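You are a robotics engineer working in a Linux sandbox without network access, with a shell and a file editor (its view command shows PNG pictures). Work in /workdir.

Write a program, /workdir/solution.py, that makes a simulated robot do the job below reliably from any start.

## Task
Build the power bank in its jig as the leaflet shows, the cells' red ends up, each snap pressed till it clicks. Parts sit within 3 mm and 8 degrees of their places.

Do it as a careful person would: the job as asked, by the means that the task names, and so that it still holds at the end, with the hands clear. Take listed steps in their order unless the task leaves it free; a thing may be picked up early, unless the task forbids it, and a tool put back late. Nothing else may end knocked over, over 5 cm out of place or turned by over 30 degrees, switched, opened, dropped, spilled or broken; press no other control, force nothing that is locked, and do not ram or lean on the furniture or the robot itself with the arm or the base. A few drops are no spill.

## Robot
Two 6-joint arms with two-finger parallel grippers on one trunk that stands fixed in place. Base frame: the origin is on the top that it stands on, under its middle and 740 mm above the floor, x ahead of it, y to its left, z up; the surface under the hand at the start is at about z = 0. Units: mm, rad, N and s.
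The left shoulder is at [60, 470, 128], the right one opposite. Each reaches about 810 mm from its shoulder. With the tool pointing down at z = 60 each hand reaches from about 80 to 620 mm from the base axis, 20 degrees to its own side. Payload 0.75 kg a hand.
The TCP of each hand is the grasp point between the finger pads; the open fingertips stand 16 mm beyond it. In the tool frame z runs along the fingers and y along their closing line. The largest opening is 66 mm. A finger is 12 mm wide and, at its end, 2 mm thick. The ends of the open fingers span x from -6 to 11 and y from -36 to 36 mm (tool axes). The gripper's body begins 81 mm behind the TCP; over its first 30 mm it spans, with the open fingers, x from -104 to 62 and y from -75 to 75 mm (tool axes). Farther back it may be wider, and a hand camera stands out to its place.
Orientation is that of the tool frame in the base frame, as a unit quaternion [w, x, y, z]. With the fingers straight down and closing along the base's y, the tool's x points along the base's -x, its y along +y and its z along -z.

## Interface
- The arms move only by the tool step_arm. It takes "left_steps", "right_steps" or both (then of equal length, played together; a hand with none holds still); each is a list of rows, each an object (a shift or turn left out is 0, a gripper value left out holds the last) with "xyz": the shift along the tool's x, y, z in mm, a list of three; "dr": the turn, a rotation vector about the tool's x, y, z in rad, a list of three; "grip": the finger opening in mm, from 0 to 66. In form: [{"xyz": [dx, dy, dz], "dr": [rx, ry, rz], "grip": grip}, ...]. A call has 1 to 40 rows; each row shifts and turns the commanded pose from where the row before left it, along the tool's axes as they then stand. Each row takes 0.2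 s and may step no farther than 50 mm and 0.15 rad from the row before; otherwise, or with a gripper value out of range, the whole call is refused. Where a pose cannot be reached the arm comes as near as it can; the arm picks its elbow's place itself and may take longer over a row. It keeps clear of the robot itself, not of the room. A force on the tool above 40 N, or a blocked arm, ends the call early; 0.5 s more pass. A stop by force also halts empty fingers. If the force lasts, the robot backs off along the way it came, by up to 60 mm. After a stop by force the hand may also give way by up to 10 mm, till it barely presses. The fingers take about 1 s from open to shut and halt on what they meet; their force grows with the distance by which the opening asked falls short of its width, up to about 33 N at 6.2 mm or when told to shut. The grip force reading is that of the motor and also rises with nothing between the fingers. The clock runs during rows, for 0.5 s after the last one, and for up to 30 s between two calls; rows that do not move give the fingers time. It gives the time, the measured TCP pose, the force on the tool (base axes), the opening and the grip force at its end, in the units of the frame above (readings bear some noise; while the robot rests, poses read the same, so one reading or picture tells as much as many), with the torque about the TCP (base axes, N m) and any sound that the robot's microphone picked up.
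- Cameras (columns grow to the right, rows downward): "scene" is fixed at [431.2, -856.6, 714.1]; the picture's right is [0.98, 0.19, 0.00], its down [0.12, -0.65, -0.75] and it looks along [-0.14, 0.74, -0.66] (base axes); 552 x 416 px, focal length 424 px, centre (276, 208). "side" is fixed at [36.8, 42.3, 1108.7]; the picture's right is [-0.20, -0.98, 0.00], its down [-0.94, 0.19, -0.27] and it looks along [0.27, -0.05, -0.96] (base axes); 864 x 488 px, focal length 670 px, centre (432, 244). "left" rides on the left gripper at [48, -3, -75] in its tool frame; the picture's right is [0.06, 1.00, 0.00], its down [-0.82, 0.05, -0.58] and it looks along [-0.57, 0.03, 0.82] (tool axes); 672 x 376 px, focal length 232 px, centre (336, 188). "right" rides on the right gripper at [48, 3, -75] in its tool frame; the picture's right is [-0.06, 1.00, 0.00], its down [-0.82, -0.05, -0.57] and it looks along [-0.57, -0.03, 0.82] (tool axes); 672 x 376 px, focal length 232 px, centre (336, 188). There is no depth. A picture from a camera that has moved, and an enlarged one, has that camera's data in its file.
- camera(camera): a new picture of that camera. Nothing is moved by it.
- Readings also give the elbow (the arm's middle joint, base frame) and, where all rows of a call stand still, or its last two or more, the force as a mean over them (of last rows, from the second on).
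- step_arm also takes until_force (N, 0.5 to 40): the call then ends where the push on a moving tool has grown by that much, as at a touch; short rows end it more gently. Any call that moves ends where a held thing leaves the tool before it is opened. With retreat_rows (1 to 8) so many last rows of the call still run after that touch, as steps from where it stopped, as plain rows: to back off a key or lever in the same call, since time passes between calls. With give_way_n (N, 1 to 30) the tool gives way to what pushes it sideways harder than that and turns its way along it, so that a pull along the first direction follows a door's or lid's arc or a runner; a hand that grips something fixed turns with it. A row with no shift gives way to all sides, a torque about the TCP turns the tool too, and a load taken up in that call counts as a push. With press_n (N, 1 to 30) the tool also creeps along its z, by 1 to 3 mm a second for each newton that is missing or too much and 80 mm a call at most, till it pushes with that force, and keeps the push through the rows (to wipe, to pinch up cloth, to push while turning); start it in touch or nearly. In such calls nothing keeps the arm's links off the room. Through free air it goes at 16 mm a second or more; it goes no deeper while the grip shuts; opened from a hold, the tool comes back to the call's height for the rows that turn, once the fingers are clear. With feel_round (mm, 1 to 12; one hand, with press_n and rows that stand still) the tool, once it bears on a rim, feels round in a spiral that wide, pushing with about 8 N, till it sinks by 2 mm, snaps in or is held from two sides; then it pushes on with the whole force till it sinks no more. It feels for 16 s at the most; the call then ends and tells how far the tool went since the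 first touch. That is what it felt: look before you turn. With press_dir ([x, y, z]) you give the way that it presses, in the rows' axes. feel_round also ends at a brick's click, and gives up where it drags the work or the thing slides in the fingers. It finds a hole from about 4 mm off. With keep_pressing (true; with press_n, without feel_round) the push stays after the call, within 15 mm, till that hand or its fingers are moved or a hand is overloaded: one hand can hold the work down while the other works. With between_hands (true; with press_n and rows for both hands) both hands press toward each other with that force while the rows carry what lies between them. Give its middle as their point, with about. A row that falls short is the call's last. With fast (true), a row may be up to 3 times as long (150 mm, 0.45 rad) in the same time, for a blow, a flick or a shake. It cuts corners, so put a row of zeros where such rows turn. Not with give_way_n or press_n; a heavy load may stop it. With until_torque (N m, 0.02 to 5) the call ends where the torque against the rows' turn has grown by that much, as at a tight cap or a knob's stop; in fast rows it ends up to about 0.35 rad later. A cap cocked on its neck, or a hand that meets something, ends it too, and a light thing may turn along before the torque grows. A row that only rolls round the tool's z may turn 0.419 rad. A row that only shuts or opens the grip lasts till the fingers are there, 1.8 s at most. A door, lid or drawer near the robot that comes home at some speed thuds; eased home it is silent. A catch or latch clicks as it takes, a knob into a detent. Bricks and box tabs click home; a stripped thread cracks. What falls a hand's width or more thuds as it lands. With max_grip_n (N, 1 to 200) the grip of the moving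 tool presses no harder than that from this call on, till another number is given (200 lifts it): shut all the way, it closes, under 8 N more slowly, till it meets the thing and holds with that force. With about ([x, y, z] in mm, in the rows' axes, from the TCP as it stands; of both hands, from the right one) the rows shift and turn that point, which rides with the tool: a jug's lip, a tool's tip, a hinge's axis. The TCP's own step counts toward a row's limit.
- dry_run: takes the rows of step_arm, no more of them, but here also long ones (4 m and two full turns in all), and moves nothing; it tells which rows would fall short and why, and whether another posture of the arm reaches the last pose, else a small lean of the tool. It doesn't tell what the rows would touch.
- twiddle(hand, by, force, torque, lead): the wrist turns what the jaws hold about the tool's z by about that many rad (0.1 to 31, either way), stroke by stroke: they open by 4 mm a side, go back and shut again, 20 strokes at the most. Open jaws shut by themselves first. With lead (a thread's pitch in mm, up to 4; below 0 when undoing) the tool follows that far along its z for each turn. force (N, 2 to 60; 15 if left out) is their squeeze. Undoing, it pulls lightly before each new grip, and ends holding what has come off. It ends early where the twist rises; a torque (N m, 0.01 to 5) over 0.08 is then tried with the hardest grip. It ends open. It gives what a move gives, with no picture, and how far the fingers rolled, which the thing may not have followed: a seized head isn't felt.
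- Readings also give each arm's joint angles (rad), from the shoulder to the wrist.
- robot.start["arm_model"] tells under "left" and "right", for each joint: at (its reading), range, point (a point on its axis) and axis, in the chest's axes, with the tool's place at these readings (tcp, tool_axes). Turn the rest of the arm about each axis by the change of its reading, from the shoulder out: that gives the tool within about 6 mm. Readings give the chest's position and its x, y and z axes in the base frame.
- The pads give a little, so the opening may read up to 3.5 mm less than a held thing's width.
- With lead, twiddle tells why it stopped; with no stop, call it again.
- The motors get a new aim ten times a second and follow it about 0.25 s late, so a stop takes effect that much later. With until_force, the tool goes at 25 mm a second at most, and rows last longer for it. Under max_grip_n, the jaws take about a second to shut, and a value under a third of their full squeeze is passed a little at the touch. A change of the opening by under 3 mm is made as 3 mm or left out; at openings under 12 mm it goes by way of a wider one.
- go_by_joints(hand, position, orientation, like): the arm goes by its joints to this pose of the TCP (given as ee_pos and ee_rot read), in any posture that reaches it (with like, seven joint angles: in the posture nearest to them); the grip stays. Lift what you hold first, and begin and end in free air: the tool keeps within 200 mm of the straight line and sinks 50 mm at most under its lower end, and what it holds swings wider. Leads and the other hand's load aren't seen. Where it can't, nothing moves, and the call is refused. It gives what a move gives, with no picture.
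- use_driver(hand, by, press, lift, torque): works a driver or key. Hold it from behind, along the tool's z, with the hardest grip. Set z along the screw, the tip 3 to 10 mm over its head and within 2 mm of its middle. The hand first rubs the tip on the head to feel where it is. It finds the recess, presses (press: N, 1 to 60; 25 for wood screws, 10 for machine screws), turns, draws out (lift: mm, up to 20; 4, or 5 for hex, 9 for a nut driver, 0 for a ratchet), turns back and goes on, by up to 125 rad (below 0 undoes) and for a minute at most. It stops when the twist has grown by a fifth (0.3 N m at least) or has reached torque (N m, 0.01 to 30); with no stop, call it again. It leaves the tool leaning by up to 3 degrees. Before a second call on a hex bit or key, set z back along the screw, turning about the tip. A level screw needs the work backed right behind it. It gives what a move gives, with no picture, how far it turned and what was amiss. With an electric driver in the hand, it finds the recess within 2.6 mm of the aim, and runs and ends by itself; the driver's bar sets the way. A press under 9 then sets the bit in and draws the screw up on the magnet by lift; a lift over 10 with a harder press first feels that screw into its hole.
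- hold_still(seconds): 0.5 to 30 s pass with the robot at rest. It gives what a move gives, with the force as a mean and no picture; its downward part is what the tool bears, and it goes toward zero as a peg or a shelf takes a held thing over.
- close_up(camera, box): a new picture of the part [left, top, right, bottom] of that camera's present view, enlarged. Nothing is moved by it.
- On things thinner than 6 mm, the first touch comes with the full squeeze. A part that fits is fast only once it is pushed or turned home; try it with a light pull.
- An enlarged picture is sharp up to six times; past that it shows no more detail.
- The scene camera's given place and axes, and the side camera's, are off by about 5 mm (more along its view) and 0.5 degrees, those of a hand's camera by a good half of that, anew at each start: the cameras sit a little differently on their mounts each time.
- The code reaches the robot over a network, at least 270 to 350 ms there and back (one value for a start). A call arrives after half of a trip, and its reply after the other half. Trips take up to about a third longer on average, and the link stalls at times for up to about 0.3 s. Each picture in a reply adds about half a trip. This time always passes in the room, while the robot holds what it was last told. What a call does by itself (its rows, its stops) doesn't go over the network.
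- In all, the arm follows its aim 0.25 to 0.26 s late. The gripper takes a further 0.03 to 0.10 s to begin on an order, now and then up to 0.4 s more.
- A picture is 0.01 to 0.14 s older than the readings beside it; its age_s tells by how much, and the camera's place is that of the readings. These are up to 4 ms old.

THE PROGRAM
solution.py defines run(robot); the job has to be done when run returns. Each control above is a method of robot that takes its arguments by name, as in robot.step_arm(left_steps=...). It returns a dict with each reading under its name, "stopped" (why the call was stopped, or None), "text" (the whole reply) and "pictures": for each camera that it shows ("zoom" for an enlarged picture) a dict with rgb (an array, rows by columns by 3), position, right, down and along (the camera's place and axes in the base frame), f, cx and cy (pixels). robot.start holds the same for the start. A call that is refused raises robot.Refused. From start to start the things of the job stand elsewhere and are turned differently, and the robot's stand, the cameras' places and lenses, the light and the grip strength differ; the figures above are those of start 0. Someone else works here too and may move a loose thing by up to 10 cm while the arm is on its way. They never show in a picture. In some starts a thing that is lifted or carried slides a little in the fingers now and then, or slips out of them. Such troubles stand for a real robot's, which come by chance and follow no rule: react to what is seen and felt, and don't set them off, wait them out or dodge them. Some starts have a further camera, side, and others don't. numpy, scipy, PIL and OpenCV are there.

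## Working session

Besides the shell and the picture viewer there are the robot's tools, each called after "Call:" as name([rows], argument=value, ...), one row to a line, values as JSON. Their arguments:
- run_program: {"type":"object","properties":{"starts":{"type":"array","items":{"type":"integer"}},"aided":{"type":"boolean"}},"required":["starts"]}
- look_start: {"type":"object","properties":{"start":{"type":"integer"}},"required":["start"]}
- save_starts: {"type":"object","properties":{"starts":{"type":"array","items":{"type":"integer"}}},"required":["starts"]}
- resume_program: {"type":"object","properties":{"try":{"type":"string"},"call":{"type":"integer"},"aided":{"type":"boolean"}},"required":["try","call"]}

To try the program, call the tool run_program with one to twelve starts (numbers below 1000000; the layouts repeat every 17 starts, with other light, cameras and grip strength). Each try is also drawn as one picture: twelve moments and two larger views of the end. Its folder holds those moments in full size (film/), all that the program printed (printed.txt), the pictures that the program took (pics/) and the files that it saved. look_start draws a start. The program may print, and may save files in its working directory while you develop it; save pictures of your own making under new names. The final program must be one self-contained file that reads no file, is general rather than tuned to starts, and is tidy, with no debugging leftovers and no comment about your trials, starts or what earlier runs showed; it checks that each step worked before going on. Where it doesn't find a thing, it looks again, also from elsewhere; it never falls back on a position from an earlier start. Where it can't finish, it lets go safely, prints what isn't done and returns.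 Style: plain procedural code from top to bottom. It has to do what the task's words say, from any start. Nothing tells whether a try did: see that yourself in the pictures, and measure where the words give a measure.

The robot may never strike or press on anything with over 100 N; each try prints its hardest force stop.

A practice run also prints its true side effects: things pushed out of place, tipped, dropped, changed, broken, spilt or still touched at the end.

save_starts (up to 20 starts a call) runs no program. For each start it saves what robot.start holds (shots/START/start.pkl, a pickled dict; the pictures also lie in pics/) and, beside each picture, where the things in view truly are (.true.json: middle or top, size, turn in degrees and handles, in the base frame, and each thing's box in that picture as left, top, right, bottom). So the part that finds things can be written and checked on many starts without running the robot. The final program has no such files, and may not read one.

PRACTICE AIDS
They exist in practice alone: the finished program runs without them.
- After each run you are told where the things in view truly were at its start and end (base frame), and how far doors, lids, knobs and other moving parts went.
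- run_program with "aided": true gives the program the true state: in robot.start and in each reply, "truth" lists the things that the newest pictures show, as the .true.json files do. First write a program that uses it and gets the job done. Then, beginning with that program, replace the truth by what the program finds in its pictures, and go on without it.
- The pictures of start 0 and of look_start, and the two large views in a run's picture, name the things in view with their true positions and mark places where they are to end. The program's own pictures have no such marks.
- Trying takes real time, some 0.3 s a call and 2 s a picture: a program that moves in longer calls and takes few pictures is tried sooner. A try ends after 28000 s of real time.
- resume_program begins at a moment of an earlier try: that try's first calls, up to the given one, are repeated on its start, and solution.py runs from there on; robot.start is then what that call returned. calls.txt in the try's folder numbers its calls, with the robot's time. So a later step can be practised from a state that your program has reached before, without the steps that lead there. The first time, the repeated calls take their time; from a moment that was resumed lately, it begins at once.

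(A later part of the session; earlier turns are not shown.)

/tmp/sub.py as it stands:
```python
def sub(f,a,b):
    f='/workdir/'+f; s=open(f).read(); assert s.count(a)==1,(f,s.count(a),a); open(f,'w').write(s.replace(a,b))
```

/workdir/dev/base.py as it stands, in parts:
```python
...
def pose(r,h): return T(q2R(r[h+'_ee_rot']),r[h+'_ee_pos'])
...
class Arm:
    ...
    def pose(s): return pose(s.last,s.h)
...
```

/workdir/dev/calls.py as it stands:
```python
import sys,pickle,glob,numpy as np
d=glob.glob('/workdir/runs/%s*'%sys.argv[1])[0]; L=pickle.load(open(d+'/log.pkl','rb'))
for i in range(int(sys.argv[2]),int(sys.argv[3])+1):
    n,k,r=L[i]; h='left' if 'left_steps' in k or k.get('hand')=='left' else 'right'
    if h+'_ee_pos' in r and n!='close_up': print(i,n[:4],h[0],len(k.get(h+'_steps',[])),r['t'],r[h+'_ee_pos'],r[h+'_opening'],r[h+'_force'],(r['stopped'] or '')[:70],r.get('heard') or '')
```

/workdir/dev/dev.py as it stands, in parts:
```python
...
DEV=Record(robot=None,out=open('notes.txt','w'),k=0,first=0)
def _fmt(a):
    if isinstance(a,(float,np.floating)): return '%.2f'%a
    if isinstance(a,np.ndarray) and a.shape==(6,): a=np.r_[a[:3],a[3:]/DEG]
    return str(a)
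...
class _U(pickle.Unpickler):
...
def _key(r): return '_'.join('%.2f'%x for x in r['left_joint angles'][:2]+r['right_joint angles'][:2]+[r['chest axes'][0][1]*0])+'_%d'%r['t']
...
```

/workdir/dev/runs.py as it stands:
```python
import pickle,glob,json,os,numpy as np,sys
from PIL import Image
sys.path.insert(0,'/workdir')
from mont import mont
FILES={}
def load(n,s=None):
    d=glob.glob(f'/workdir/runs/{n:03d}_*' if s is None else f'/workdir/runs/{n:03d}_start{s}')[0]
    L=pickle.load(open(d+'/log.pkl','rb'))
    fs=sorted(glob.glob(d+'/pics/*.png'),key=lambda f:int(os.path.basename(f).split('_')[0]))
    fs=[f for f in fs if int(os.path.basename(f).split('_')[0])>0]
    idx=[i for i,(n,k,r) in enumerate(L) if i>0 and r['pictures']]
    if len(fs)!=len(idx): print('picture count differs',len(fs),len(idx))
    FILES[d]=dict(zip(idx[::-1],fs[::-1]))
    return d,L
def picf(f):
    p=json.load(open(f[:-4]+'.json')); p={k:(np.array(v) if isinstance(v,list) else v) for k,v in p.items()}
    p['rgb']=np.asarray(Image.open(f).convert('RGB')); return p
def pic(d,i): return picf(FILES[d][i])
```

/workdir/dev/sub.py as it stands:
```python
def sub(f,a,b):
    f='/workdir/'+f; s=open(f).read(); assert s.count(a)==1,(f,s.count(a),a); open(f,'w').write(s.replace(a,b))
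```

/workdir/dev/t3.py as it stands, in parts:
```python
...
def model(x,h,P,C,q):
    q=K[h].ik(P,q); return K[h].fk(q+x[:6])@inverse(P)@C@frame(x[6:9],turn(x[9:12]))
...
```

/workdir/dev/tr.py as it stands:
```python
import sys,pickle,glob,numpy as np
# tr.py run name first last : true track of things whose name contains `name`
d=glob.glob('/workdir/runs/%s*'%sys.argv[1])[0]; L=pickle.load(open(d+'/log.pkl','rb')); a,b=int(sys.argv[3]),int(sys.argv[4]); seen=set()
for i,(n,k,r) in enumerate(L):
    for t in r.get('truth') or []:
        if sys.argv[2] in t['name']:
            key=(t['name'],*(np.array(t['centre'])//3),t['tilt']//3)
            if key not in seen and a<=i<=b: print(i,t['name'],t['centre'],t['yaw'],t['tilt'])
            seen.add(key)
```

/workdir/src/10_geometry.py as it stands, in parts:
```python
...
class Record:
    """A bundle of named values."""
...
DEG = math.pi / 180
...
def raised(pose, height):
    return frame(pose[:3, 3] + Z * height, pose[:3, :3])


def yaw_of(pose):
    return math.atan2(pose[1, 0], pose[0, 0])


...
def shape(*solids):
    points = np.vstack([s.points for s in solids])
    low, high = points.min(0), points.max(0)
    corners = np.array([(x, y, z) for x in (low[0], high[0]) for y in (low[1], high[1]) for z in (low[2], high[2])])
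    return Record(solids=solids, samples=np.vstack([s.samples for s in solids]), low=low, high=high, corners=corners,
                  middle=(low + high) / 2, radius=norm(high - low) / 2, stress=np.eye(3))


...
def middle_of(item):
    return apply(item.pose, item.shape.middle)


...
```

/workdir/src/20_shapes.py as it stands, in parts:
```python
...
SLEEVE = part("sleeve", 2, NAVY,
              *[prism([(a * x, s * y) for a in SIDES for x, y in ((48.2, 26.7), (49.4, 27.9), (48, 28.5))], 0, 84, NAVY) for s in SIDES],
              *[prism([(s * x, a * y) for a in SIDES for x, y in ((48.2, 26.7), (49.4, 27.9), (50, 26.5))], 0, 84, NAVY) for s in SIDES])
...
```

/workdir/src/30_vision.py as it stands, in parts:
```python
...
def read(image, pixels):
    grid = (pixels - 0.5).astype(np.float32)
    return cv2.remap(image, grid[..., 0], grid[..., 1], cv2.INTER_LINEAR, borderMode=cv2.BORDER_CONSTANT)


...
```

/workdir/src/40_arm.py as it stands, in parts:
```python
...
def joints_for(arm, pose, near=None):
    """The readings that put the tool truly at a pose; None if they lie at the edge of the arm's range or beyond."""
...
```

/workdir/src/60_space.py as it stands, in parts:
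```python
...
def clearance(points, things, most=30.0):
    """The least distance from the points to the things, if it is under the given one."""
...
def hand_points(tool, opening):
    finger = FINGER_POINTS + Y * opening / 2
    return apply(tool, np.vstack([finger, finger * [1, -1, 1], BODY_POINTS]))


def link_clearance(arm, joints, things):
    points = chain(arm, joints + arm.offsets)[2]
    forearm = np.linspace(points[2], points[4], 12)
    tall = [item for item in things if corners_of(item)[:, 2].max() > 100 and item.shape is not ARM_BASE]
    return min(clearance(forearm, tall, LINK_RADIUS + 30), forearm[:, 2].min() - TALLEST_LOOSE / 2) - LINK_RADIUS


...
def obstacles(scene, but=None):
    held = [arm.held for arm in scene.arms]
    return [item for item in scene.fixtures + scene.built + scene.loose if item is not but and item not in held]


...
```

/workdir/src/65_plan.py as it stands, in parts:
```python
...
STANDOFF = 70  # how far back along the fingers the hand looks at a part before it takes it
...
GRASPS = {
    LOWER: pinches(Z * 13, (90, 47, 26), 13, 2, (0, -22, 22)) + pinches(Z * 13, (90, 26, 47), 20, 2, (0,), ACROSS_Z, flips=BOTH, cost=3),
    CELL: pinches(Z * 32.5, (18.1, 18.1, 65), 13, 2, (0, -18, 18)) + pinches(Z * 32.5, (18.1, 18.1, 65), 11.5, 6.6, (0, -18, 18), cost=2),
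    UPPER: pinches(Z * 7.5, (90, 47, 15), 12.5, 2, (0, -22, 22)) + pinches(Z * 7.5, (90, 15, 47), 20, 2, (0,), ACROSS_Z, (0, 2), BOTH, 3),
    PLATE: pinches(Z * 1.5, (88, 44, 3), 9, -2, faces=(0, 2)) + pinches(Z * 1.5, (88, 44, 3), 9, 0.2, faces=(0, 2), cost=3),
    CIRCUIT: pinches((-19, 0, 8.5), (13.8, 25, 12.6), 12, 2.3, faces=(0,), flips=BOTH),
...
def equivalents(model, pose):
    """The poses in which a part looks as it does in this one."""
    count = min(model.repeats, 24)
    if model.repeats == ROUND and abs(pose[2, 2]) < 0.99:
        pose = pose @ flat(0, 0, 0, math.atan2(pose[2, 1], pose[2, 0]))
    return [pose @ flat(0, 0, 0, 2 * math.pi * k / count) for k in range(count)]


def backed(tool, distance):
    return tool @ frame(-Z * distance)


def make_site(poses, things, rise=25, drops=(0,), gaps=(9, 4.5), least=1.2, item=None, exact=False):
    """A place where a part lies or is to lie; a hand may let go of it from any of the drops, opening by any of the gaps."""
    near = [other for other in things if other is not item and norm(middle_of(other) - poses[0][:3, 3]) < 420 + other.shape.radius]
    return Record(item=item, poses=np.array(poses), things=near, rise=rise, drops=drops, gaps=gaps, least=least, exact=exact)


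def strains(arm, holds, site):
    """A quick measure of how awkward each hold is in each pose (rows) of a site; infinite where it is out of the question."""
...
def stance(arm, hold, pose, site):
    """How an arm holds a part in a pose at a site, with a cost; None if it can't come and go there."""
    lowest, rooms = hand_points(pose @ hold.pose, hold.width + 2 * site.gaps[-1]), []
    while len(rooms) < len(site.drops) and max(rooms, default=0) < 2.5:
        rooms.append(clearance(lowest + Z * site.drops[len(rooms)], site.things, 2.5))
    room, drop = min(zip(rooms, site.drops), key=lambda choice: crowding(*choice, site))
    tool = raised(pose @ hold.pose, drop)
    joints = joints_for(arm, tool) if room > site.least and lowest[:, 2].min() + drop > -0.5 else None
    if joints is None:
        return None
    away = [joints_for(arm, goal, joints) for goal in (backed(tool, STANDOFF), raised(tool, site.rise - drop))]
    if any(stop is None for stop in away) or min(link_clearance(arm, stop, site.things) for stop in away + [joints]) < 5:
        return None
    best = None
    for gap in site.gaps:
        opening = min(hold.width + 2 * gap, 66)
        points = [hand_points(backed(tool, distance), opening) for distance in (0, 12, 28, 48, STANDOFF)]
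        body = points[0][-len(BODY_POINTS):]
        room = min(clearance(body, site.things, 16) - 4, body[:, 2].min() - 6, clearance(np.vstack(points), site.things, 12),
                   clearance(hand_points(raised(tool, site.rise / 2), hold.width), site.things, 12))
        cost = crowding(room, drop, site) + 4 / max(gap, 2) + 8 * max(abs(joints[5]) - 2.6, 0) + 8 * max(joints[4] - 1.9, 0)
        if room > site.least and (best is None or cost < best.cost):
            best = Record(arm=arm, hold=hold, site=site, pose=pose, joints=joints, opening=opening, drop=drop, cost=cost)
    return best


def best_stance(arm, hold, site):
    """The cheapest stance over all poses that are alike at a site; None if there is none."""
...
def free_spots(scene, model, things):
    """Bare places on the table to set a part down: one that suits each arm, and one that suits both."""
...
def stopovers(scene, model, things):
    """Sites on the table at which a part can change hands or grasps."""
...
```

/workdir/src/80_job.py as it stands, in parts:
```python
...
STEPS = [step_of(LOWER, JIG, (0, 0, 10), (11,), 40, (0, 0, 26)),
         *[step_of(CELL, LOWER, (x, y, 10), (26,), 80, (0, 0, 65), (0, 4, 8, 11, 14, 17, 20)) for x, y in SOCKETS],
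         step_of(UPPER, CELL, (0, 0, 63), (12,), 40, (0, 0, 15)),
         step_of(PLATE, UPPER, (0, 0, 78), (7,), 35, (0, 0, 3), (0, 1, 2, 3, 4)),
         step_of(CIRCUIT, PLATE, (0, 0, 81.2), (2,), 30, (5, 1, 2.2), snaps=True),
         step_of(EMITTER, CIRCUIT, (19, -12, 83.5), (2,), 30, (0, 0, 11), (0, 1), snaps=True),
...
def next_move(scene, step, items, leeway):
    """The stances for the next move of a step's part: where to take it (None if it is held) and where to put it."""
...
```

```bash
cd /workdir && python3 dev/calls.py 025_start58 672 770 | cut -c1-130 | awk 'NR%1==0' | grep -v "^[0-9]* step . [0-9]* .* 66.0 " | head -70; python3 dev/tr.py 025_start58 sleeve 500 800; python3 dev/tr.py 025_start58 bottom 0 900;  python3 dev/tr.py 025_start58 lower 500 900
```

```text
672 step r 5 1131.6 [201.0, -98.0, 101.0] 1.3 [0.2, -0.9, 5.7]  
673 step r 4 1133.2 [200.1, -98.0, 100.8] 1.3 [1.6, 1.3, 7.3]  
674 step r 3 1134.7 [200.8, -99.0, 113.4] 1.3 [0.0, -0.3, -6.4]  
675 step r 4 1136.3 [201.0, -98.7, 106.1] 1.3 [1.3, 2.1, 2.1]  
678 step r 6 1139.5 [201.1, -99.3, 99.5] 1.3 [-0.1, -0.9, 2.4]  
679 step r 4 1141.1 [201.8, -99.7, 97.0] 1.3 [1.0, 1.0, 3.5]  
680 step r 2 1142.3 [201.3, -98.7, 97.1] 1.3 [1.0, -0.7, 4.9]  
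681 step r 2 1143.6 [201.1, -98.3, 95.7] 6.4 [1.9, 0.6, 2.4]  
682 step r 5 1145.4 [240.8, -96.9, 120.1] 6.4 [-7.1, -8.5, 0.5]  
685 step r 29 1154.2 [188.9, -44.2, 145.3] 6.4 [3.1, 10.1, 2.0]  
686 step r 2 1156.1 [187.8, -44.2, 145.5] 50.6 [1.8, 7.6, 0.3]  
688 step r 2 1158.5 [188.1, -44.6, 145.7] 0.0 [1.6, 4.7, -1.6]  
689 step r 6 1160.5 [188.1, -44.5, 119.5] 0.0 [0.6, 1.7, 3.9]  
690 step r 8 1163.0 [188.8, -45.1, 119.0] 0.0 [1.6, 4.1, 2.1]  
691 step r 5 1164.8 [188.8, -45.3, 112.6] 0.0 [-1.3, -2.6, 3.8]  
692 step r 3 1166.3 [187.5, -45.8, 112.2] 0.0 [3.0, 7.0, 8.4]  
693 step r 3 1167.7 [185.9, -46.6, 111.4] 0.0 [1.0, 7.8, 16.8]  
694 step r 3 1169.1 [185.7, -46.7, 111.4] 0.0 [-1.4, 7.2, 19.4]  
695 step r 3 1170.7 [185.6, -46.9, 111.3] 0.0 [0.5, 8.5, 26.0]  
696 step r 3 1172.2 [185.6, -46.9, 111.3] 0.0 [0.8, 13.2, 34.9]  
697 step r 3 1173.4 [185.3, -46.3, 111.9] 0.3 [0.1, -2.7, 3.7] stopped in row 3 (right hand): the force on the tool passed its lim
698 go_b r 0 1174.5 [186.1, -46.6, 112.1] 0.0 [0.6, -1.3, 5.9]  
699 step r 2 1175.7 [185.6, -46.4, 112.2] 0.0 [1.9, 2.4, 1.1]  
700 step r 6 1177.8 [183.8, -45.7, 150.5] 0.0 [0.2, -0.6, -4.9]  
701 step r 2 1179.8 [184.1, -45.3, 152.9] 65.6 [0.4, -0.9, -4.1]  
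704 step r 5 1184.0 [189.2, -45.1, 138.9] 65.6 [1.0, 1.1, 3.6]  
705 step r 2 1185.6 [189.4, -45.4, 138.2] 50.6 [-0.1, 1.1, 2.3]  
707 step r 2 1188.1 [189.9, -45.7, 137.4] 0.0 [-0.2, -1.8, 1.4]  
708 step r 4 1189.7 [190.6, -44.8, 116.9] 0.0 [1.9, 1.5, 3.0]  
709 step r 5 1191.6 [190.3, -44.9, 112.7] 0.0 [-0.8, -1.2, 6.8]  
710 step r 3 1193.0 [188.8, -45.3, 111.9] 0.0 [1.8, 5.3, 10.3]  
711 step r 3 1194.5 [187.1, -46.1, 111.1] 0.0 [1.3, 7.2, 17.3]  
712 step r 3 1195.9 [186.9, -46.3, 111.0] 0.0 [2.2, 8.6, 25.1]  
713 step r 3 1197.3 [186.8, -46.4, 111.0] 0.0 [1.6, 9.7, 32.5]  
714 step r 3 1198.8 [186.6, -46.6, 111.0] 0.0 [1.2, 8.6, 34.2]  
715 step r 3 1200.1 [184.2, -44.2, 112.1] 9.6 [-0.8, 1.3, 4.1] stopped in row 3 (right hand): the force on the tool passed its lim
716 go_b r 0 1201.1 [186.7, -45.3, 112.4] 0.0 [1.0, 0.5, 5.0]  
717 step r 2 1202.4 [186.2, -45.1, 112.4] 0.0 [2.2, 0.3, 0.2]  
718 step r 6 1204.4 [184.4, -44.0, 151.2] 0.0 [0.3, -1.7, -3.8]  
719 step r 2 1206.5 [184.4, -43.9, 153.5] 65.6 [0.9, -1.0, -5.1]  
722 step r 2 1209.0 [184.3, -43.5, 154.3] 65.6 [0.7, 2.9, -2.2]  
723 step r 2 1210.3 [184.2, -43.5, 154.7] 65.6 [0.4, 2.8, -1.8]  
724 step r 7 1212.5 [166.3, -108.9, 244.3] 65.6 [2.5, 7.8, 4.1]  
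726 step r 10 1215.9 [218.9, -122.6, 241.9] 65.6 [-2.6, -3.7, -2.6]  
728 step r 10 1219.8 [203.9, -59.8, 162.9] 65.6 [0.0, 1.7, 4.5]  
730 step r 12 1223.6 [221.8, -62.4, 163.0] 65.6 [-2.7, -4.4, -2.1]  
732 step r 6 1228.6 [214.1, -43.1, 160.9] 65.6 [-2.8, -8.7, -2.9]  
733 step r 2 1229.8 [214.2, -42.9, 161.1] 65.6 [-2.4, -8.1, -2.9]  
735 step r 5 1232.4 [212.8, -46.1, 114.8] 65.6 [0.2, 1.6, 3.2]  
736 step r 8 1234.8 [215.1, -44.1, 113.7] 65.6 [1.1, 0.6, -0.1]  
738 step r 4 1237.1 [214.1, -44.4, 90.8] 65.6 [1.6, 0.8, 3.0]  
739 step r 2 1239.2 [213.7, -44.3, 89.3] 56.0 [2.1, 2.4, 8.2]  
740 step r 5 1241.1 [213.0, -44.0, 110.8] 56.0 [0.1, -1.0, -6.1]  
742 step r 11 1244.1 [212.8, -43.8, 189.6] 49.3 [0.0, -1.1, -1.2] stopped in row 5 (right hand): the held thing left the tool; the
743 go_b r 0 1245.2 [212.8, -44.0, 187.8] 49.3 [-0.2, -0.4, 2.3]  
744 step r 3 1246.7 [211.0, -43.6, 191.7] 49.3 [0.6, 1.0, -3.4]  
745 step r 2 1248.1 [211.1, -43.5, 193.9] 65.9 [3.6, 7.3, 0.1]  
746 step r 10 1250.9 [167.1, -109.1, 245.6] 65.9 [1.3, 7.6, 3.7]  
748 step r 10 1254.3 [216.9, -123.8, 240.9] 65.9 [-2.1, -3.2, -2.8]  
750 step r 11 1258.3 [204.6, -61.9, 160.7] 65.9 [-0.4, -1.8, 1.7]  
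752 step r 12 1262.0 [221.1, -62.5, 161.1] 65.9 [-3.4, -7.8, -2.5]  
754 step r 8 1267.8 [214.7, -55.9, 150.2] 65.9 [4.1, 8.5, 1.2]  
758 step r 8 1272.8 [244.1, -46.4, 140.8] 65.9 [-1.9, -5.7, -1.3]  
759 step r 2 1274.3 [245.1, -46.4, 140.4] 49.9 [-3.2, -8.1, -1.7]  
761 step r 2 1276.8 [244.6, -45.7, 140.6] 0.0 [-1.5, -3.3, 0.5]  
762 step r 5 1278.6 [246.6, -43.9, 120.7] 0.0 [0.3, 0.8, 3.9]  
763 step r 8 1281.0 [244.5, -42.9, 119.5] 0.0 [2.0, 3.0, 0.0]  
764 step r 5 1282.9 [244.5, -43.1, 115.7] 0.0 [-0.9, -3.9, 3.0]  
765 step r 3 1284.3 [244.3, -43.6, 115.4] 0.0 [4.7, 7.3, 11.1]  
766 step r 3 1285.8 [242.8, -45.1, 113.9] 0.0 [5.2, 7.5, 16.1]  snap
516 blue sleeve [430.0, -420.0, 28.0] -142.0 90
517 blue sleeve [430.0, -419.0, 50.0] -141.0 90
518 blue sleeve [431.0, -419.0, 51.0] -141.0 90
519 blue sleeve [217.0, -51.0, 155.0] -89.0 1
521 blue sleeve [214.0, -6.0, 154.0] -87.0 1
523 blue sleeve [222.0, -96.0, 153.0] -87.0 1
524 blue sleeve [221.0, -96.0, 152.0] -87.0 1
525 blue sleeve [216.0, -52.0, 155.0] -87.0 0
527 blue sleeve [216.0, -51.0, 135.0] -87.0 0
528 blue sleeve [216.0, -50.0, 128.0] -87.0 0
531 blue sleeve [215.0, -50.0, 133.0] -87.0 1
532 blue sleeve [216.0, -50.0, 132.0] -87.0 1
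534 blue sleeve [215.0, -49.0, 122.0] -87.0 0
535 blue sleeve [216.0, -50.0, 73.0] -88.0 0
536 blue sleeve [216.0, -50.0, 66.0] -88.0 0
537 blue sleeve [216.0, -50.0, 65.0] -88.0 0
539 blue sleeve [215.0, -49.0, 68.0] -88.0 1
540 blue sleeve [214.0, -49.0, 63.0] -88.0 1
542 blue sleeve [215.0, -51.0, 71.0] -88.0 0
549 blue sleeve [215.0, -52.0, 70.0] -90.0 0
553 blue sleeve [212.0, -49.0, 67.0] -89.0 1
554 blue sleeve [214.0, -48.0, 67.0] -89.0 1
556 blue sleeve [212.0, -49.0, 63.0] -89.0 0
557 blue sleeve [212.0, -48.0, 63.0] -90.0 0
558 blue sleeve [213.0, -49.0, 75.0] -87.0 0
573 blue sleeve [215.0, -49.0, 74.0] -88.0 1
574 blue sleeve [217.0, -50.0, 161.0] -88.0 1
575 blue sleeve [217.0, -51.0, 157.0] -88.0 1
577 blue sleeve [208.0, -6.0, 157.0] -86.0 0
579 blue sleeve [217.0, -93.0, 157.0] -86.0 0
581 blue sleeve [212.0, -52.0, 157.0] -86.0 1
582 blue sleeve [212.0, -51.0, 157.0] -86.0 1
583 blue sleeve [212.0, -51.0, 137.0] -85.0 1
584 blue sleeve [214.0, -50.0, 129.0] -86.0 1
598 blue sleeve [215.0, -48.0, 65.0] -87.0 2
599 blue sleeve [216.0, -48.0, 66.0] -87.0 2
603 blue sleeve [215.0, -49.0, 72.0] -86.0 3
604 blue sleeve [214.0, -48.0, 65.0] -86.0 3
607 blue sleeve [214.0, -49.0, 69.0] -86.0 3
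630 blue sleeve [215.0, -52.0, 165.0] -87.0 2
633 blue sleeve [213.0, -6.0, 158.0] -88.0 1
635 blue sleeve [218.0, -96.0, 158.0] -88.0 1
637 blue sleeve [215.0, -51.0, 157.0] -88.0 1
640 blue sleeve [213.0, -50.0, 125.0] -88.0 2
643 blue sleeve [215.0, -52.0, 132.0] -88.0 2
645 blue sleeve [216.0, -51.0, 123.0] -88.0 2
652 blue sleeve [213.0, -50.0, 78.0] -89.0 1
665 blue sleeve [212.0, -48.0, 67.0] -88.0 1
678 blue sleeve [213.0, -50.0, 62.0] -88.0 1
680 blue sleeve [214.0, -50.0, 59.0] -89.0 1
693 blue sleeve [213.0, -51.0, 59.0] -89.0 3
740 blue sleeve [214.0, -51.0, 81.0] -90.0 0
594 lower cell spacer [215.0, -50.0, 24.0] -89.0 2
595 lower cell spacer [216.0, -49.0, 23.0] -89.0 0
```

```bash
cd /workdir && cat dev/vis.py dev/s0.py | head -60; ls -la ck | wc -l; ls dev
```

```text
import sys,glob; sys.path.insert(0,'/workdir/dev')
from runs import *
import base
for _f in sorted(glob.glob('/workdir/src/*.py')): exec(compile(open(_f).read(),_f,'exec'))
np.set_printoptions(precision=2,suppress=True,linewidth=200)
def V(p,pose=None): return make_view(p,base.campose(p) if pose is None else pose,np.ones(3))
def draw(view,items,others=(),gamma=.7,scale=1):
    view=Record(**{**vars(view),'rgb':view.rgb.astype(np.float32),'slopes':{}})
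    im=(255*(view.rgb/255)**gamma).astype(np.uint8)
    if scale!=1: im=cv2.resize(im,None,fx=scale,fy=scale,interpolation=cv2.INTER_CUBIC)
    for it in items:
        e=expected_edges(view,it,[o for o in list(items)+list(others) if o is not it],most=1500)
        if e is None: continue
        sp=max(2.5,.6/pixel_size(view,it))
        off,cl=match_edges(view,e,it.pose,sp)
        for u,o,c in zip(project(view,apply(it.pose,e.points)),off,cl):
            cv2.circle(im,(int((u[0]*scale-.5)*8),int((u[1]*scale-.5)*8)),6,(0,255,255) if c>.2 and abs(o)<.6*sp else (255,0,255),-1,8,3)
    return im
def geom(model,obs,iters=4,reach=1.5,fixed=()):
    """obs: list of (view,pose,others). Fits each solid's bounding box."""
    obs=[(Record(**{**vars(v),'rgb':v.rgb.astype(np.float32),'slopes':{}}),p,o) for v,p,o in obs]
    S=list(model.solids); n=len(S); poses=[o[1] for o in obs]
    box0=np.array([np.r_[s.points.min(0),s.points.max(0)] for s in S]); box=box0.copy()
    for it in range(iters):
        cur=[]
        for s,b0,b in zip(S,box0,box):
            lo,hi=b[:3],np.maximum(b[3:],b[:3]+.04)
            if b0[5]-b0[2]<.2: lo=lo.copy(); lo[2]=hi[2]-(b0[5]-b0[2])
            cur.append(solid(lo+(s.points-b0[:3])/(b0[3:]-b0[:3])*(hi-lo),s.colour,1.0))
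        m=shape(*cur); sid=np.concatenate([[i]*len(s.samples) for i,s in enumerate(cur)])
        from scipy.spatial import cKDTree
        tree=cKDTree(m.samples[:,:3]); N=6*n+6*len(obs); H=np.zeros((N,N)); g=np.zeros(N)
        for k,(v,_,oth) in enumerate(obs):
            e=expected_edges(v,thing(m,poses[k]),oth,most=4000)
            if e is None: continue
            sp=max(2.5,reach*(1-.7*it/max(iters-1,1))/pixel_size(v,thing(m,poses[k])))
            off,cl=match_edges(v,e,poses[k],sp); Jp=edge_jacobian(v,e,poses[k]); i=sid[tree.query(e.points)[1]]
            pull=Jp[:,:3]@poses[k][:3,:3]; fr=np.clip((e.points-box[i,:3])/np.maximum(box[i,3:]-box[i,:3],1e-3),0,1)
            fr[(box0[i,5]-box0[i,2])<.2,2]=1
            J=np.zeros((len(i),N)); r=np.arange(len(i))
            for a in range(3): J[r,6*i+a]=pull[:,a]*(1-fr[:,a]); J[r,6*i+3+a]=pull[:,a]*fr[:,a]
            J[:,6*n+6*k:6*n+6*k+6]=Jp; w=e.weight*cl*(cl>.15)/(1+(off/(.6*sp))**2)
            H+=J.T@(J*w[:,None]); g+=J.T@(w*off)
        pr=np.full((n,6),.3)
        for f in fixed: pr[f]=1e5
        H[np.arange(6*n),np.arange(6*n)]+=pr.ravel(); g[:6*n]-=pr.ravel()*(box-box0).ravel(); H+=1e-3*np.eye(N)
        dx=np.linalg.solve(H,g); box+=dx[:6*n].reshape(n,6); poses=[nudge(p,dx[6*n+6*k:6*n+6*k+6]) for k,p in enumerate(poses)]
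    sd=np.sqrt(np.diag(np.linalg.inv(H)))[:6*n].reshape(n,6)
    for i,(b,s) in enumerate(zip(box,sd)): print(i,'c %.2f %.2f size %.2f %.2f z %.2f %.2f'%((b[0]+b[3])/2,(b[1]+b[4])/2,b[3]-b[0],b[4]-b[1],b[2],b[5]),' sd',np.round(s,1))
    return m,poses
exec(open('/workdir/dev/vis.py').read())
import time
def truth_of(st):
    t=st['truth']; return t['things'] if isinstance(t,dict) else t
def survey_of(n,s):
    d,L=load(n,s); st=L[0][2]; st=dict(st,pictures={h:picf(f'{d}/pics/000_{h}.png') for h in('left','right')})
    A={h:make_arm(Record(start=st),h) for h in('left','right')}; views=[]
    for i,(nm,k,r) in enumerate(L):
        if nm=='close_up':
            a=A[k['camera']]; p=pic(d,i); a.robot.close_up=lambda **k:{'pictures':{'zoom':p}}; views.append(look(a)); views[-1].tag=r['tag']
355
__pycache__
b1.py
base.py
cal1.py
cal6.pkl
cal6b.pkl
calls.py
cells.pkl
dev.py
e1.py
e2.py
e3.py
e4.py
e5.py
e6.py
e7.py
e8.py
g0.py
lags.py
m1.py
m2.py
names.py
p6.pkl
pv.py
rect.py
runs.py
s0.py
sb.sh
st1.py
sub.py
t1.py
t2.py
t3.py
t4.py
t5.py
t6.py
t7.py
tr.py
vis.py
```

```bash
cd /workdir && cat > dev/ck.py <<'EOF'
# exec this: scene_at('025_start53', step) loads a checkpoint offline
import os; os.chdir('/tmp')
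exec(open('/workdir/dev/vis.py').read())
exec(open('/workdir/dev/dev.py').read())
import re
def note(*a,**k):
    if VERBOSE: print(*[_fmt(x) for x in a])
VERBOSE=True
def scene_at(run,step):
    d=glob.glob('/workdir/runs/%s*'%run)[0]
    m=[re.match(r'(\d+) === checkpoint step (\d+) call (\d+) t ([\d.]+)',l) for l in open(d+'/notes.txt')]
    m=[x for x in m if x and int(x[2])==step][0]; n=int(m[3])
    L=pickle.load(open(d+'/log.pkl','rb')); r=[r for _,_,r in L[:n+1] if 'left_ee_pos' in r][-1]; del L
    DEV.robot=Record()
    scene,k,_=_U(open('/workdir/ck/%s.pkl'%_key(r),'rb')).load(); scene.steps=[STEPS[k] for k in scene.todo]
    return scene
EOF
cat > dev/p1.py <<'EOF'
exec(open('/workdir/dev/ck.py').read())
sc=scene_at('025_start51',14)
step=sc.steps[0]; print(step.model.name)
things=obstacles(sc); item=[i for i in sc.loose if i.shape is SLEEVE][0]
print(item.pose)
stops=stopovers(sc,SLEEVE,things); print(len(stops),free_spots(sc,SLEEVE,things))
src=make_site(equivalents(SLEEVE,item.pose),things,gaps=(9,4.5,2.5),item=item)
for arm in sc.arms:
  for k,h in enumerate(GRASPS[SLEEVE]):
    if h.weak:
        a=best_stance(arm,h,src)
        if a:
            b=[(s.cost,np.round(s.pose[2,2])) for s in (best_stance(arm,h,st) for st in stops) if s]
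            print(arm.name,k,round(a.cost,1),sorted([(round(c,1),u) for c,u in b if u>.5])[:2],len(b))
next_move(sc,step,[item],0)
EOF
export OPENBLAS_NUM_THREADS=1; python3 dev/p1.py
```

```text
sleeve
[[   0.9   -0.     0.4  500.1]
 [   0.4   -0.    -0.9 -381.7]
 [   0.     1.     0.    24.6]
 [   0.     0.     0.     1. ]]
108 [array([  80., -160.,    0.]), array([ 80., 160.,   0.]), array([420., 340.,   0.])]
right 139 4.1 [] 0
right 141 6.3 [] 0
right 144 3.4 [] 0
right 146 5.8 [] 0
plan sleeve right 75.69 seat [34, 56] 0 2
```

```bash
cd /workdir && cat > dev/p1.py <<'EOF'
exec(open('/workdir/dev/ck.py').read())
sc=scene_at('025_start51',14)
step=sc.steps[0]
things=obstacles(sc); item=[i for i in sc.loose if i.shape is SLEEVE][0]
stops=stopovers(sc,SLEEVE,things); arm=sc.arms[1]
print([(i.shape.name,np.round(middle_of(i))) for i in sc.fixtures]); print(sc.table.round())
h=GRASPS[SLEEVE][141]
for st in stops[:6]:
    aw=strains(arm,[h],st)[:,0]
    for k,pose in enumerate(st.poses):
        tool=pose@h.pose; j=joints_for(arm,tool)
        lowest=hand_points(tool,h.width+18)
        print(aw[k].round(1),j,clearance(lowest,st.things,2.5),lowest[:,2].min().round())
EOF
export OPENBLAS_NUM_THREADS=1; python3 dev/p1.py
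```

```text
[('jig', array([ 265., -100.,   10.])), ('mast', array([-89.,   0., 330.])), ('arm base', array([ 60., 470.,  85.])), ('arm base', array([  60., -470.,   85.])), ('leaflet', array([602., -95., 130.])), ('carton', array([642., 355.,  65.])), ('rack', array([253., 136.,  10.])), ('tray', array([ 313., -329.,    6.]))]
[[ 745. -705.]
 [ 728. -372.]
 [ 725. -332.]
 [ 660.  195.]
 [ 575.  525.]
 [ 550.  525.]
 [ 392.  522.]
 [ 258.  520.]
 [ 170.  518.]
 [ -98.  335.]
 [-100.  330.]
 [-102.  320.]
 [-102.  315.]
 [ -98.   -2.]
 [ -90. -302.]
 [ -75. -412.]
 [ 145. -720.]
 [ 745. -720.]]
inf None -14.817904364363145 -183.0
inf None 2.5 -183.0
inf None -2.7791606473912296 -183.0
inf None 2.5 -183.0
inf None 2.5 -183.0
inf None -1.9225827481182582 -183.0
inf None 2.5 -183.0
inf None -1.8697879582674362 -183.0
inf None 2.5 -183.0
inf None 2.5 -183.0
inf None 2.5 -183.0
inf None 2.5 -183.0
```

```bash
cd /workdir && sed -i 's/GRASPS\[SLEEVE\]\[141\]/GRASPS[SLEEVE][144]/' dev/p1.py && sed -i 's/^print(\[(i.shape.*$//' dev/p1.py && cat >> dev/p1.py <<'EOF'
        if j is not None: print('   ',[None if joints_for(arm,g,j) is None else round(link_clearance(arm,joints_for(arm,g,j),st.things)) for g in (tool,backed(tool,STANDOFF),raised(tool,30))], stance(arm,h,pose,st))
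EOF
export OPENBLAS_NUM_THREADS=1; python3 dev/p1.py
```

```text
4.0 [ 1.1 -0.3  2.7  2.3  0.5 -2.4] 2.5 64.0
    [30, 30, 30] None
4.3 None -9.855328182026483 64.0
5.9 [ 0.9 -0.   2.5  1.5  0.9 -2.2] 2.5 64.0
    [30, 30, 30] None
4.3 [ 1.8  0.5  1.7 -0.2  1.9  2.9] -10.606169744340377 64.0
    [-26, None, -26] None
6.5 [ 1.   0.2  2.2  1.2  1.2 -2.2] 2.5 64.0
    [30, 30, 30] None
5.0 [ 1.9  0.3  2.  -0.5  1.7  2.7] 2.5 64.0
    [30, 21, 30] None
6.1 [ 1.1  0.4  1.9  0.9  1.5 -2.3] 2.5 64.0
    [30, 30, 30] None
6.0 [ 2.   0.1  2.3 -0.8  1.4  2.5] 2.5 64.0
    [30, 30, 30] None
5.2 [ 1.2  0.5  1.6  0.7  1.8 -2.5] 2.5 64.0
    [30, 30, 30] None
6.5 [ 2.  -0.1  2.6 -1.1  1.1  2.4] 2.5 64.0
    [30, 30, 30] None
4.8 [ 1.4  0.6  1.5  0.4  2.  -2.7] 1.5789956931223514 64.0
    [30, None, 30] None
4.5 [ 1.6 -0.3  2.8 -1.8  0.6  2.4] 2.5 64.0
    [30, 30, 30] None
```

```bash
cd /workdir && cat > /tmp/e.py <<'EOF'
exec(open('/workdir/dev/sub.py').read())
sub('src/65_plan.py','''    lowest, rooms = hand_points(pose @ hold.pose, hold.width + 2 * site.gaps[-1]), []
    while len(rooms) < len(site.drops) and max(rooms, default=0) < 2.5:
        rooms.append(clearance(lowest + Z * site.drops[len(rooms)], site.things, 2.5))''','''    lowest, rooms, ample = hand_points(pose @ hold.pose, hold.width + 2 * site.gaps[-1]), [], max(2.5, site.least + 1)
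    while len(rooms) < len(site.drops) and max(rooms, default=0) < ample:
        rooms.append(clearance(lowest + Z * site.drops[len(rooms)], site.things, ample))''')
EOF
python3 /tmp/e.py; cat > dev/p1.py <<'EOF'
exec(open('/workdir/dev/ck.py').read())
for s in (51,52,53,54,56,57,58,59,60,61,63):
    sc=scene_at('025_start%d'%s,14); t=time.process_time()
    item=[i for i in sc.loose if i.shape is SLEEVE][0]
    print(s,end=' ')
    try: next_move(sc,sc.steps[0],[item],0)
    except Setback as e: print(e)
EOF
export OPENBLAS_NUM_THREADS=1; python3 dev/p1.py
```

```text
51 plan sleeve right 39.83 [  80. -160.    0.] [34, 56] 0 1
52 plan sleeve right 42.68 [ 480. -460.    0.] [34, 56] 0 2
53 no way to move the sleeve
54 plan sleeve right 41.04 [  40. -180.    0.] [34, 56] 0 2
56 plan sleeve right 42.53 [ 100. -120.    0.] [34, 56] 0 2
57 plan sleeve right 41.48 [ 140. -100.    0.] [34, 56] 0 3
58 plan sleeve right 41.19 [ 380. -260.    0.] [34, 56] 0 3
59 plan sleeve right 42.57 [  60. -180.    0.] [34, 56] 0 3
60 plan sleeve right 42.92 [  80. -160.    0.] [34, 56] 0 4
61 plan sleeve right 42.77 [ 140. -100.    0.] [34, 56] 0 4
63 plan sleeve right 41.75 [ 140. -120.    0.] [34, 56] 0 4
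```

```bash
cd /workdir && cat > dev/p1.py <<'EOF'
exec(open('/workdir/dev/ck.py').read())
sc=scene_at('025_start53',14)
things=obstacles(sc); item=[i for i in sc.loose if i.shape is SLEEVE][0]
print(item.pose); print([(i.shape.name,np.round(middle_of(i)),round(yaw_of(i.pose)/DEG)) for i in sc.fixtures+sc.loose])
src=make_site(equivalents(SLEEVE,item.pose),things,gaps=(9,4.5,2.5),item=item)
for arm in sc.arms[1:]:
  for k,h in enumerate(GRASPS[SLEEVE]):
    if h.weak:
        aw=strains(arm,[h],src)[:,0]
        for a,pose in zip(aw,src.poses):
            if a<np.inf:
                tool=pose@h.pose; j=joints_for(arm,tool)
                print(k,a.round(1),j,[(t.shape.name,round(clearance(hand_points(tool,6.8),[t]),1),round(clearance(hand_points(backed(tool,70),6.8),[t]),1)) for t in src.things if clearance(hand_points(tool,6.8),[t])<20],stance(arm,h,pose,src) is not None)
EOF
export OPENBLAS_NUM_THREADS=1; python3 dev/p1.py; ls runs/025_start53 runs/025_start53/film
```

```text
[[  -0.4    0.    -0.9  578.3]
 [   0.9   -0.    -0.4 -246.3]
 [  -0.    -1.    -0.    28.9]
 [   0.     0.     0.     1. ]]
[('jig', array([309.,  -2.,  10.]), -91), ('mast', array([-89.,   0., 330.]), 0), ('arm base', array([ 60., 470.,  85.]), 0), ('arm base', array([  60., -470.,   85.]), 0), ('leaflet', array([647.,  27., 130.]), -91), ('carton', array([695., 446.,  65.]), 94), ('rack', array([303., 234.,  10.]), -91), ('tray', array([ 281., -228.,    6.]), -54), ('sleeve', array([ 540., -263.,   28.]), 114), ('top cap', array([ 343., -265.,    9.]), -59), ('red knob', array([ 250., -255.,   11.]), 0)]
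132 4.2 [0.3 0.4 2.2 2.8 0.4 0.2] [('top cap', np.float64(18.9), 30.0)] False
133 3.1 None [] False
134 2.2 None [] False
135 3.7 None [] False
136 2.5 None [] False
142 4.2 [ 0.6  0.4  2.2 -2.9  0.4 -0.2] [('tray', np.float64(-3.4), np.float64(-1.0)), ('top cap', np.float64(-3.6), np.float64(23.1))] False
143 3.1 None [('tray', np.float64(-1.1), 30.0), ('top cap', np.float64(-3.2), 30.0)] False
144 2.2 None [('tray', np.float64(17.0), 30.0), ('top cap', np.float64(12.9), 30.0)] False
145 3.7 None [('tray', np.float64(1.8), np.float64(25.6)), ('top cap', np.float64(-1.2), np.float64(21.2))] False
146 2.5 None [('tray', np.float64(12.0), 30.0), ('top cap', np.float64(7.2), 30.0)] False
runs/025_start53:
calls.txt
film
film.png
log.pkl
notes.txt
pics
printed.txt
solution.py
v

runs/025_start53/film:
00_0s.png
01_35s.png
02_78s.png
03_131s.png
04_201s.png
05_280s.png
06_431s.png
07_593s.png
08_775s.png
09_908s.png
10_1064s.png
11_1184s.png
```

```bash
cd /workdir && python3 - <<'EOF'
import pickle,json,glob,numpy as np
s=pickle.load(open('shots/0/start.pkl','rb')); print(s['arm_model']['right']['range'])
for k in range(17):
    T={}
    for f in glob.glob('shots/%d/**/*.true.json'%k,recursive=True):
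        j=json.load(open(f)); j=j['things'] if isinstance(j,dict) else j
        for t in j: T[t['name']]=t
    print(k,[(n[:6],[int(x) for x in T[n]['centre'][:2]],T[n].get('yaw')) for n in T if any(w in n for w in('sleeve','jig','upper','lower','top cap'))])
EOF
```

```text
[[-3.05433, 3.05433], [-1.81514, 1.22173], [0.0, 0.0], [0.03491, 3.10669], [-3.05433, 3.05433], [-1.8326, 2.19911], [-3.05433, 3.05433]]
0 [('lower ', [423, 104], 166.0), ('upper ', [373, 265], -130.0), ('blue s', [511, -422], 22.0), ('top ca', [430, -48], -85.0)]
1 [('lower ', [351, 343], 6.0), ('upper ', [432, 180], 141.0), ('blue s', [418, -258], -174.0), ('top ca', [141, -114], -59.0)]
2 [('lower ', [483, -61], -164.0), ('upper ', [385, 413], 125.0), ('blue s', [546, -258], -65.0), ('top ca', [350, -262], -58.0)]
3 [('lower ', [325, -37], 104.0), ('upper ', [300, 371], 117.0), ('blue s', [413, -410], 31.0), ('top ca', [361, -160], -101.0)]
4 [('lower ', [487, -46], 72.0), ('upper ', [456, 299], -5.0), ('blue s', [503, -224], 6.0), ('top ca', [188, -254], -109.0)]
5 [('lower ', [457, 99], 93.0), ('upper ', [393, 342], 102.0), ('blue s', [442, -359], 136.0), ('top ca', [449, -126], 34.0)]
6 [('lower ', [464, 61], -78.0), ('upper ', [497, 279], -97.0), ('blue s', [464, -347], -110.0), ('top ca', [430, -195], -117.0)]
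7 [('lower ', [80, 163], -9.0), ('upper ', [19, 317], 92.0), ('blue s', [429, -421], -141.0), ('top ca', [65, -302], -34.0)]
8 [('lower ', [488, 324], -18.0), ('upper ', [392, 242], 176.0), ('blue s', [421, -204], -151.0), ('top ca', [387, -487], 63.0)]
9 [('lower ', [450, -7], 86.0), ('upper ', [408, 256], 128.0), ('blue s', [435, -404], -144.0), ('top ca', [173, -311], 146.0)]
10 [('lower ', [495, 16], 33.0), ('upper ', [508, 252], -72.0), ('blue s', [495, -244], -5.0), ('top ca', [88, -246], -122.0)]
11 [('lower ', [140, 208], -12.0), ('upper ', [438, 380], 98.0), ('blue s', [509, -312], -13.0), ('top ca', [320, -477], 40.0)]
12 [('lower ', [401, 371], 54.0), ('upper ', [437, 145], 160.0), ('blue s', [328, -479], -153.0), ('top ca', [478, -331], -13.0)]
13 [('lower ', [386, -20], 95.0), ('upper ', [346, 285], -2.0), ('blue s', [496, -481], -13.0), ('top ca', [112, -197], -89.0)]
14 [('lower ', [33, 126], -22.0), ('upper ', [205, 356], -160.0), ('blue s', [-43, -196], 47.0), ('top ca', [380, 30], -36.0)]
15 [('lower ', [415, 76], -54.0), ('upper ', [396, 469], -117.0), ('blue s', [502, -201], 70.0), ('top ca', [231, -358], 26.0)]
16 [('lower ', [457, 368], -80.0), ('upper ', [423, 75], 90.0), ('blue s', [483, -229], -110.0), ('top ca', [337, -214], -90.0)]
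```

```bash
cd /workdir && sed -n '/plan torch/,/SETBACK/p' runs/025_start55/notes.txt | cut -c1-140 | head -24; cat > dev/tp.py <<'EOF'
import sys,pickle,glob,numpy as np
# tp.py run first last names... : reading and truth per call
d=glob.glob('/workdir/runs/%s*'%sys.argv[1])[0]; L=pickle.load(open(d+'/log.pkl','rb'))
for i in range(int(sys.argv[2]),int(sys.argv[3])+1):
    n,k,r=L[i]; h='left' if 'left_steps' in k or k.get('hand')=='left' else 'right'
    if h+'_ee_pos' in r and n!='close_up':
        print(i,r[h+'_ee_pos'],r[h+'_force'],[(t['name'][:5],[int(x) for x in t['centre']],t['tilt']) for w in sys.argv[4:] for t in r.get('truth') or [] if w in t['name']],r.get('heard') or '')
EOF
python3 dev/tp.py 025_start55 505 526 emitter upper lower
```

```text
477 plan torch emitter right 20.24 seat [20, 23] 1 65
481 sight torch emitter 0.80 0.90 [-1.1  1.  -0.   0.8  0.5  0.4] #120
481 flips [18.5  8.2]
483 sight torch emitter 0.78 0.90 [ 0.6 -0.6  0.8  0.1  0.2 -0.1] #121
485 gripped 10.50 12 [-0.1 -1.  -0.7] 33.80
487 held torch emitter 0.90 35.30 [-0.4 -0.2 -0.1 -0.1  0.1  0. ] 7.61 #122
487 plan torch emitter right 19.33 seat [23] 1 66
489 held torch emitter 0.80 36.81 [ 0.1 -0.  -0.2 -0.1  0.1  0. ] 7.84 #123
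491 base 0.89 231.70 [-0.2  0.2  0.1  0.3 -0.7  0.1] [-0.2 -0.1  0.2 -0.   0.1  0. ] #124
494 held torch emitter 0.92 44.91 [ 0.   0.  -0.1 -0.1  0.   0. ] 7.98 #125
495 base 0.63 249.75 [ 0.2  0.   0.1  0.  -0.1 -0.2] [-0.2 -0.1  0.1 -0.   0.1  0.2] #126
497 over [-0.3  0.7  4.9] [-0.3, 0.3, -1.7]
498 sunk [-0.2 -1.1 -1.3] [-2.3, -5.9, 0.6] None
501 held torch emitter 0.92 43.82 [ 0.   0.  -0.  -0.1  0.   0. ] 8.03 #127
502 base 0.77 305.96 [ 0.  -0.4  0.7 -0.  -0.1 -0.1] [-0.2 -0.1  0.  -0.   0.1 -0.1] #128
507 over [ 0.5 -0.   4.9] [1.2, 0.7, -0.4]
508 sunk [ 0.2 -0.1 -2.5] [-2.8, -3.7, 2.3] None
508 down [ 0.2 -0.1 -0.5] [-2.8, -3.7, 2.3]
508 pressed [ 0.2 -0.1 -0.5] 0
511 base 0.88 179.81 [ 0.2  0.4 -1.6 -0.1 -0.3 -0.5] [-0.  -0.1 -0.  -0.   0.1 -0.1] #129
512 seated 0.89 [-0.7  0.2  0.7 -0.1  1.7  0.1] #130
515 sight torch emitter 0.70 0.92 [-2.2 -0.5 -0.3  0.4 -0.1  0. ] #131
518 touch [0.2 0.7 1.2] [-3.4, -4.7, 4.9]
519   press 12 [302.8  25.7  95.2] [1.9, 6.1, 13.7] None None
505 [302.1, 23.0, 110.3] [-3.7, -5.8, -1.9] [('torch', [301, 29, 99], 3), ('upper', [314, 51, 74], 0), ('lower', [314, 51, 23], 0)] 
506 [300.6, 23.3, 109.5] [2.7, 5.3, 1.3] [('torch', [300, 30, 98], 3), ('upper', [314, 51, 74], 0), ('lower', [314, 51, 23], 0)] 
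507 [302.1, 23.2, 109.8] [1.2, 0.7, -0.4] [('torch', [301, 29, 98], 3), ('upper', [314, 51, 74], 0), ('lower', [314, 51, 23], 0)] 
508 [301.9, 23.3, 102.5] [-2.8, -3.7, 2.3] [('torch', [301, 30, 91], 3), ('upper', [313, 50, 74], 1), ('lower', [314, 50, 23], 0)] 
509 [301.7, 22.8, 102.1] [-2.5, -4.3, -1.9] [('torch', [301, 31, 91], 0), ('upper', [314, 50, 74], 0), ('lower', [314, 50, 23], 0)] 
510 [290.8, 6.9, 141.6] [3.6, 6.7, -1.3] [('torch', [301, 31, 91], 0), ('upper', [314, 50, 74], 0), ('lower', [314, 50, 23], 0)] 
513 [304.7, 24.9, 138.9] [-4.1, -8.8, -1.8] [('torch', [301, 31, 91], 0), ('upper', [314, 50, 74], 0), ('lower', [314, 50, 23], 0)] 
514 [305.2, 25.0, 137.6] [1.5, 3.2, 0.8] [('torch', [301, 31, 91], 0), ('upper', [314, 50, 74], 0), ('lower', [314, 50, 23], 0)] 
516 [304.4, 24.1, 137.0] [-1.0, -0.3, 0.4] [('torch', [301, 31, 91], 0), ('upper', [314, 50, 74], 0), ('lower', [314, 50, 23], 0)] 
517 [303.7, 26.9, 116.4] [1.1, 1.5, 4.1] [('torch', [301, 31, 91], 0), ('upper', [314, 50, 74], 0), ('lower', [314, 50, 23], 0)] 
518 [303.5, 27.5, 113.4] [-3.4, -4.7, 4.9] [('torch', [301, 32, 90], 0), ('upper', [314, 51, 74], 0), ('lower', [314, 51, 23], 0)] 
519 [301.8, 25.0, 112.1] [1.9, 6.1, 13.7] [('torch', [299, 30, 90], 10), ('upper', [313, 50, 75], 4), ('lower', [314, 51, 23], 0)] 
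520 [299.4, 21.6, 111.9] [2.1, 5.4, 18.8] [('torch', [297, 27, 90], 14), ('upper', [312, 47, 76], 6), ('lower', [314, 50, 23], 1)] 
521 [295.2, 19.5, 111.7] [0.4, 3.1, 22.9] [('torch', [293, 25, 89], 20), ('upper', [309, 46, 77], 11), ('lower', [314, 49, 25], 3)] 
522 [288.8, 20.0, 111.4] [-2.1, 5.9, 29.8] [('torch', [287, 25, 89], 20), ('upper', [304, 45, 78], 17), ('lower', [313, 49, 28], 9)] 
523 [278.4, 21.0, 109.3] [-0.6, 0.4, 2.1] [('torch', [278, 24, 87], 24), ('upper', [296, 45, 78], 24), ('lower', [312, 49, 32], 16)] snap
524 [278.4, 21.1, 109.2] [-1.8, -0.9, 3.7] [('torch', [278, 25, 87], 24), ('upper', [296, 45, 78], 24), ('lower', [312, 49, 31], 16)] 
525 [277.6, 21.4, 110.3] [-1.4, -5.2, -2.9] [('torch', [277, 26, 86], 25), ('upper', [294, 46, 78], 25), ('lower', [312, 49, 31], 17)] 
526 [277.5, 21.6, 146.2] [0.7, 0.9, -3.7] [('torch', [276, 30, 86], 25), ('upper', [294, 50, 77], 25), ('lower', [312, 50, 30], 18)] 
```

```bash
cd /workdir && sed -n '/plan red/,/ALL DONE/p' runs/025_start56/notes.txt | cut -c1-120 | grep -v "held\|base\|flips" | head -50; python3 dev/tr.py 025_start56 knob 690 900
```

```text
690 plan red knob right 19.93 seat [1, 0] 1 91
693 sight red knob 0.69 0.93 [-0.7 -0.4  1.   0.5 -0.5 -0.4] #176
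695 sight red knob 0.78 0.94 [ 0.   0.1  0.1  0.1 -0.1 -0. ] #177
697 gripped 11.50 13 [-0.7 -0.4 -0.2] 33.40
699 plan red knob right 17.89 seat [0] 1 92
709 over [0.3 0.2 5.8] [2.6, 4.6, 0.2]
710 sunk [ 0.5 -0.5 -1.2] [-3.6, -4.9, 3.1] None
710 down [ 0.5 -0.5  0.8] [-3.6, -4.9, 3.1]
710 pressed [ 0.5 -0.5  0.8] 0
714 seated 0.95 [ 1.5 -0.2  4.3  1.5  2.  -0.1] #184
717 sight red knob 0.74 0.89 [-1.  -0.5 -0.9  0.1 -0.2  0. ] #185
720 touch [-0.7 -0.4 -1.8] [0.5, -2.8, 2.6]
721   press 12 [306.6 -90.9 116. ] [4.3, 5.1, 12.1] None None
722   press 20 [306.  -92.5 116. ] [7.2, 8.5, 19.5] None None
723   press 27 [305.9 -92.9 115.9] [8.6, 10.8, 24.8] None None
724   press 33 [305.8 -95.2 115.9] [8.3, 9.2, 30.3] None None
725   press 38 [304.8 -96.2 115.9] [-2.6, -4.2, -0.4] None stopped in row 3 (right hand): the force on the tool passed i
731 seated 0.91 [ 0.5  0.1  2.2  0.3 -0.6  0.2] #187
734 sight red knob 0.76 0.89 [-1.  -0.8 -0.2 -0.  -0.   0. ] #188
738 touch [-1.1  0.7  2.4] [-1.1, -1.5, 2.3]
739   press 12 [305.3 -89.5 115.9] [5.5, 7.6, 10.5] None None
740   press 20 [304.6 -90.9 116.1] [8.2, 11.0, 17.2] None None
741   press 27 [304.1 -92.4 116.2] [8.8, 11.9, 23.0] None None
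742   press 33 [304.4 -93.4 115.8] [10.2, 12.5, 29.7] None None
743   press 38 [304.4 -96.9 116. ] [7.9, 8.6, 33.7] None None
744   press 46 [304.  -97.8 116.2] [-1.4, -2.3, -1.1] None stopped in row 2 (right hand): the force on the tool passed i
750 seated 0.92 [ 0.5  0.2  2.1 -0.7 -0.5  0.1] #190
750 SETBACK the red knob does not go home
756 candidate red knob 0.73 [309.1 -88.5 116.6] 2 #191
760 closer red knob 0.66 [309.3 -88.3 117.9] 7 #192
760 plan red knob right 19.95 seat [5, 11] 1 98
763 sight red knob 0.72 0.89 [-0.5  1.7 -3.3  0.2 -0.3 -0.1] #193
766 sight red knob 0.78 0.90 [-0.  -0.2 -0.8 -0.2  0.  -0.1] #194
769 gripped 11.50 13 [ 0.5 -0.6  0.5] 32.90
771 plan red knob right 16.98 seat [12] 0 99
780 over [0.4 0.1 4.4] [1.4, 2.5, 1.2]
781 sunk [-0.2 -0.3 -1.1] [-1.8, -4.0, 3.4] None
781 down [-0.2 -0.3  0.9] [-1.8, -4.0, 3.4]
782   press 10 [307.6 -87.5 108.3] [4.7, 4.2, 8.5] None None
783   press 16 [307.  -87.9 108.3] [8.0, 10.5, 15.9] None None
784   press 22 [306.5 -88.9 108.1] [9.3, 10.2, 20.2] snap None
785 pressed [-2.1 -2.3  0.8] 1
789 seated 0.89 [ 0.7 -0.3  1.  -0.8 -0.   0.1] #201
789 ALL DONE
```

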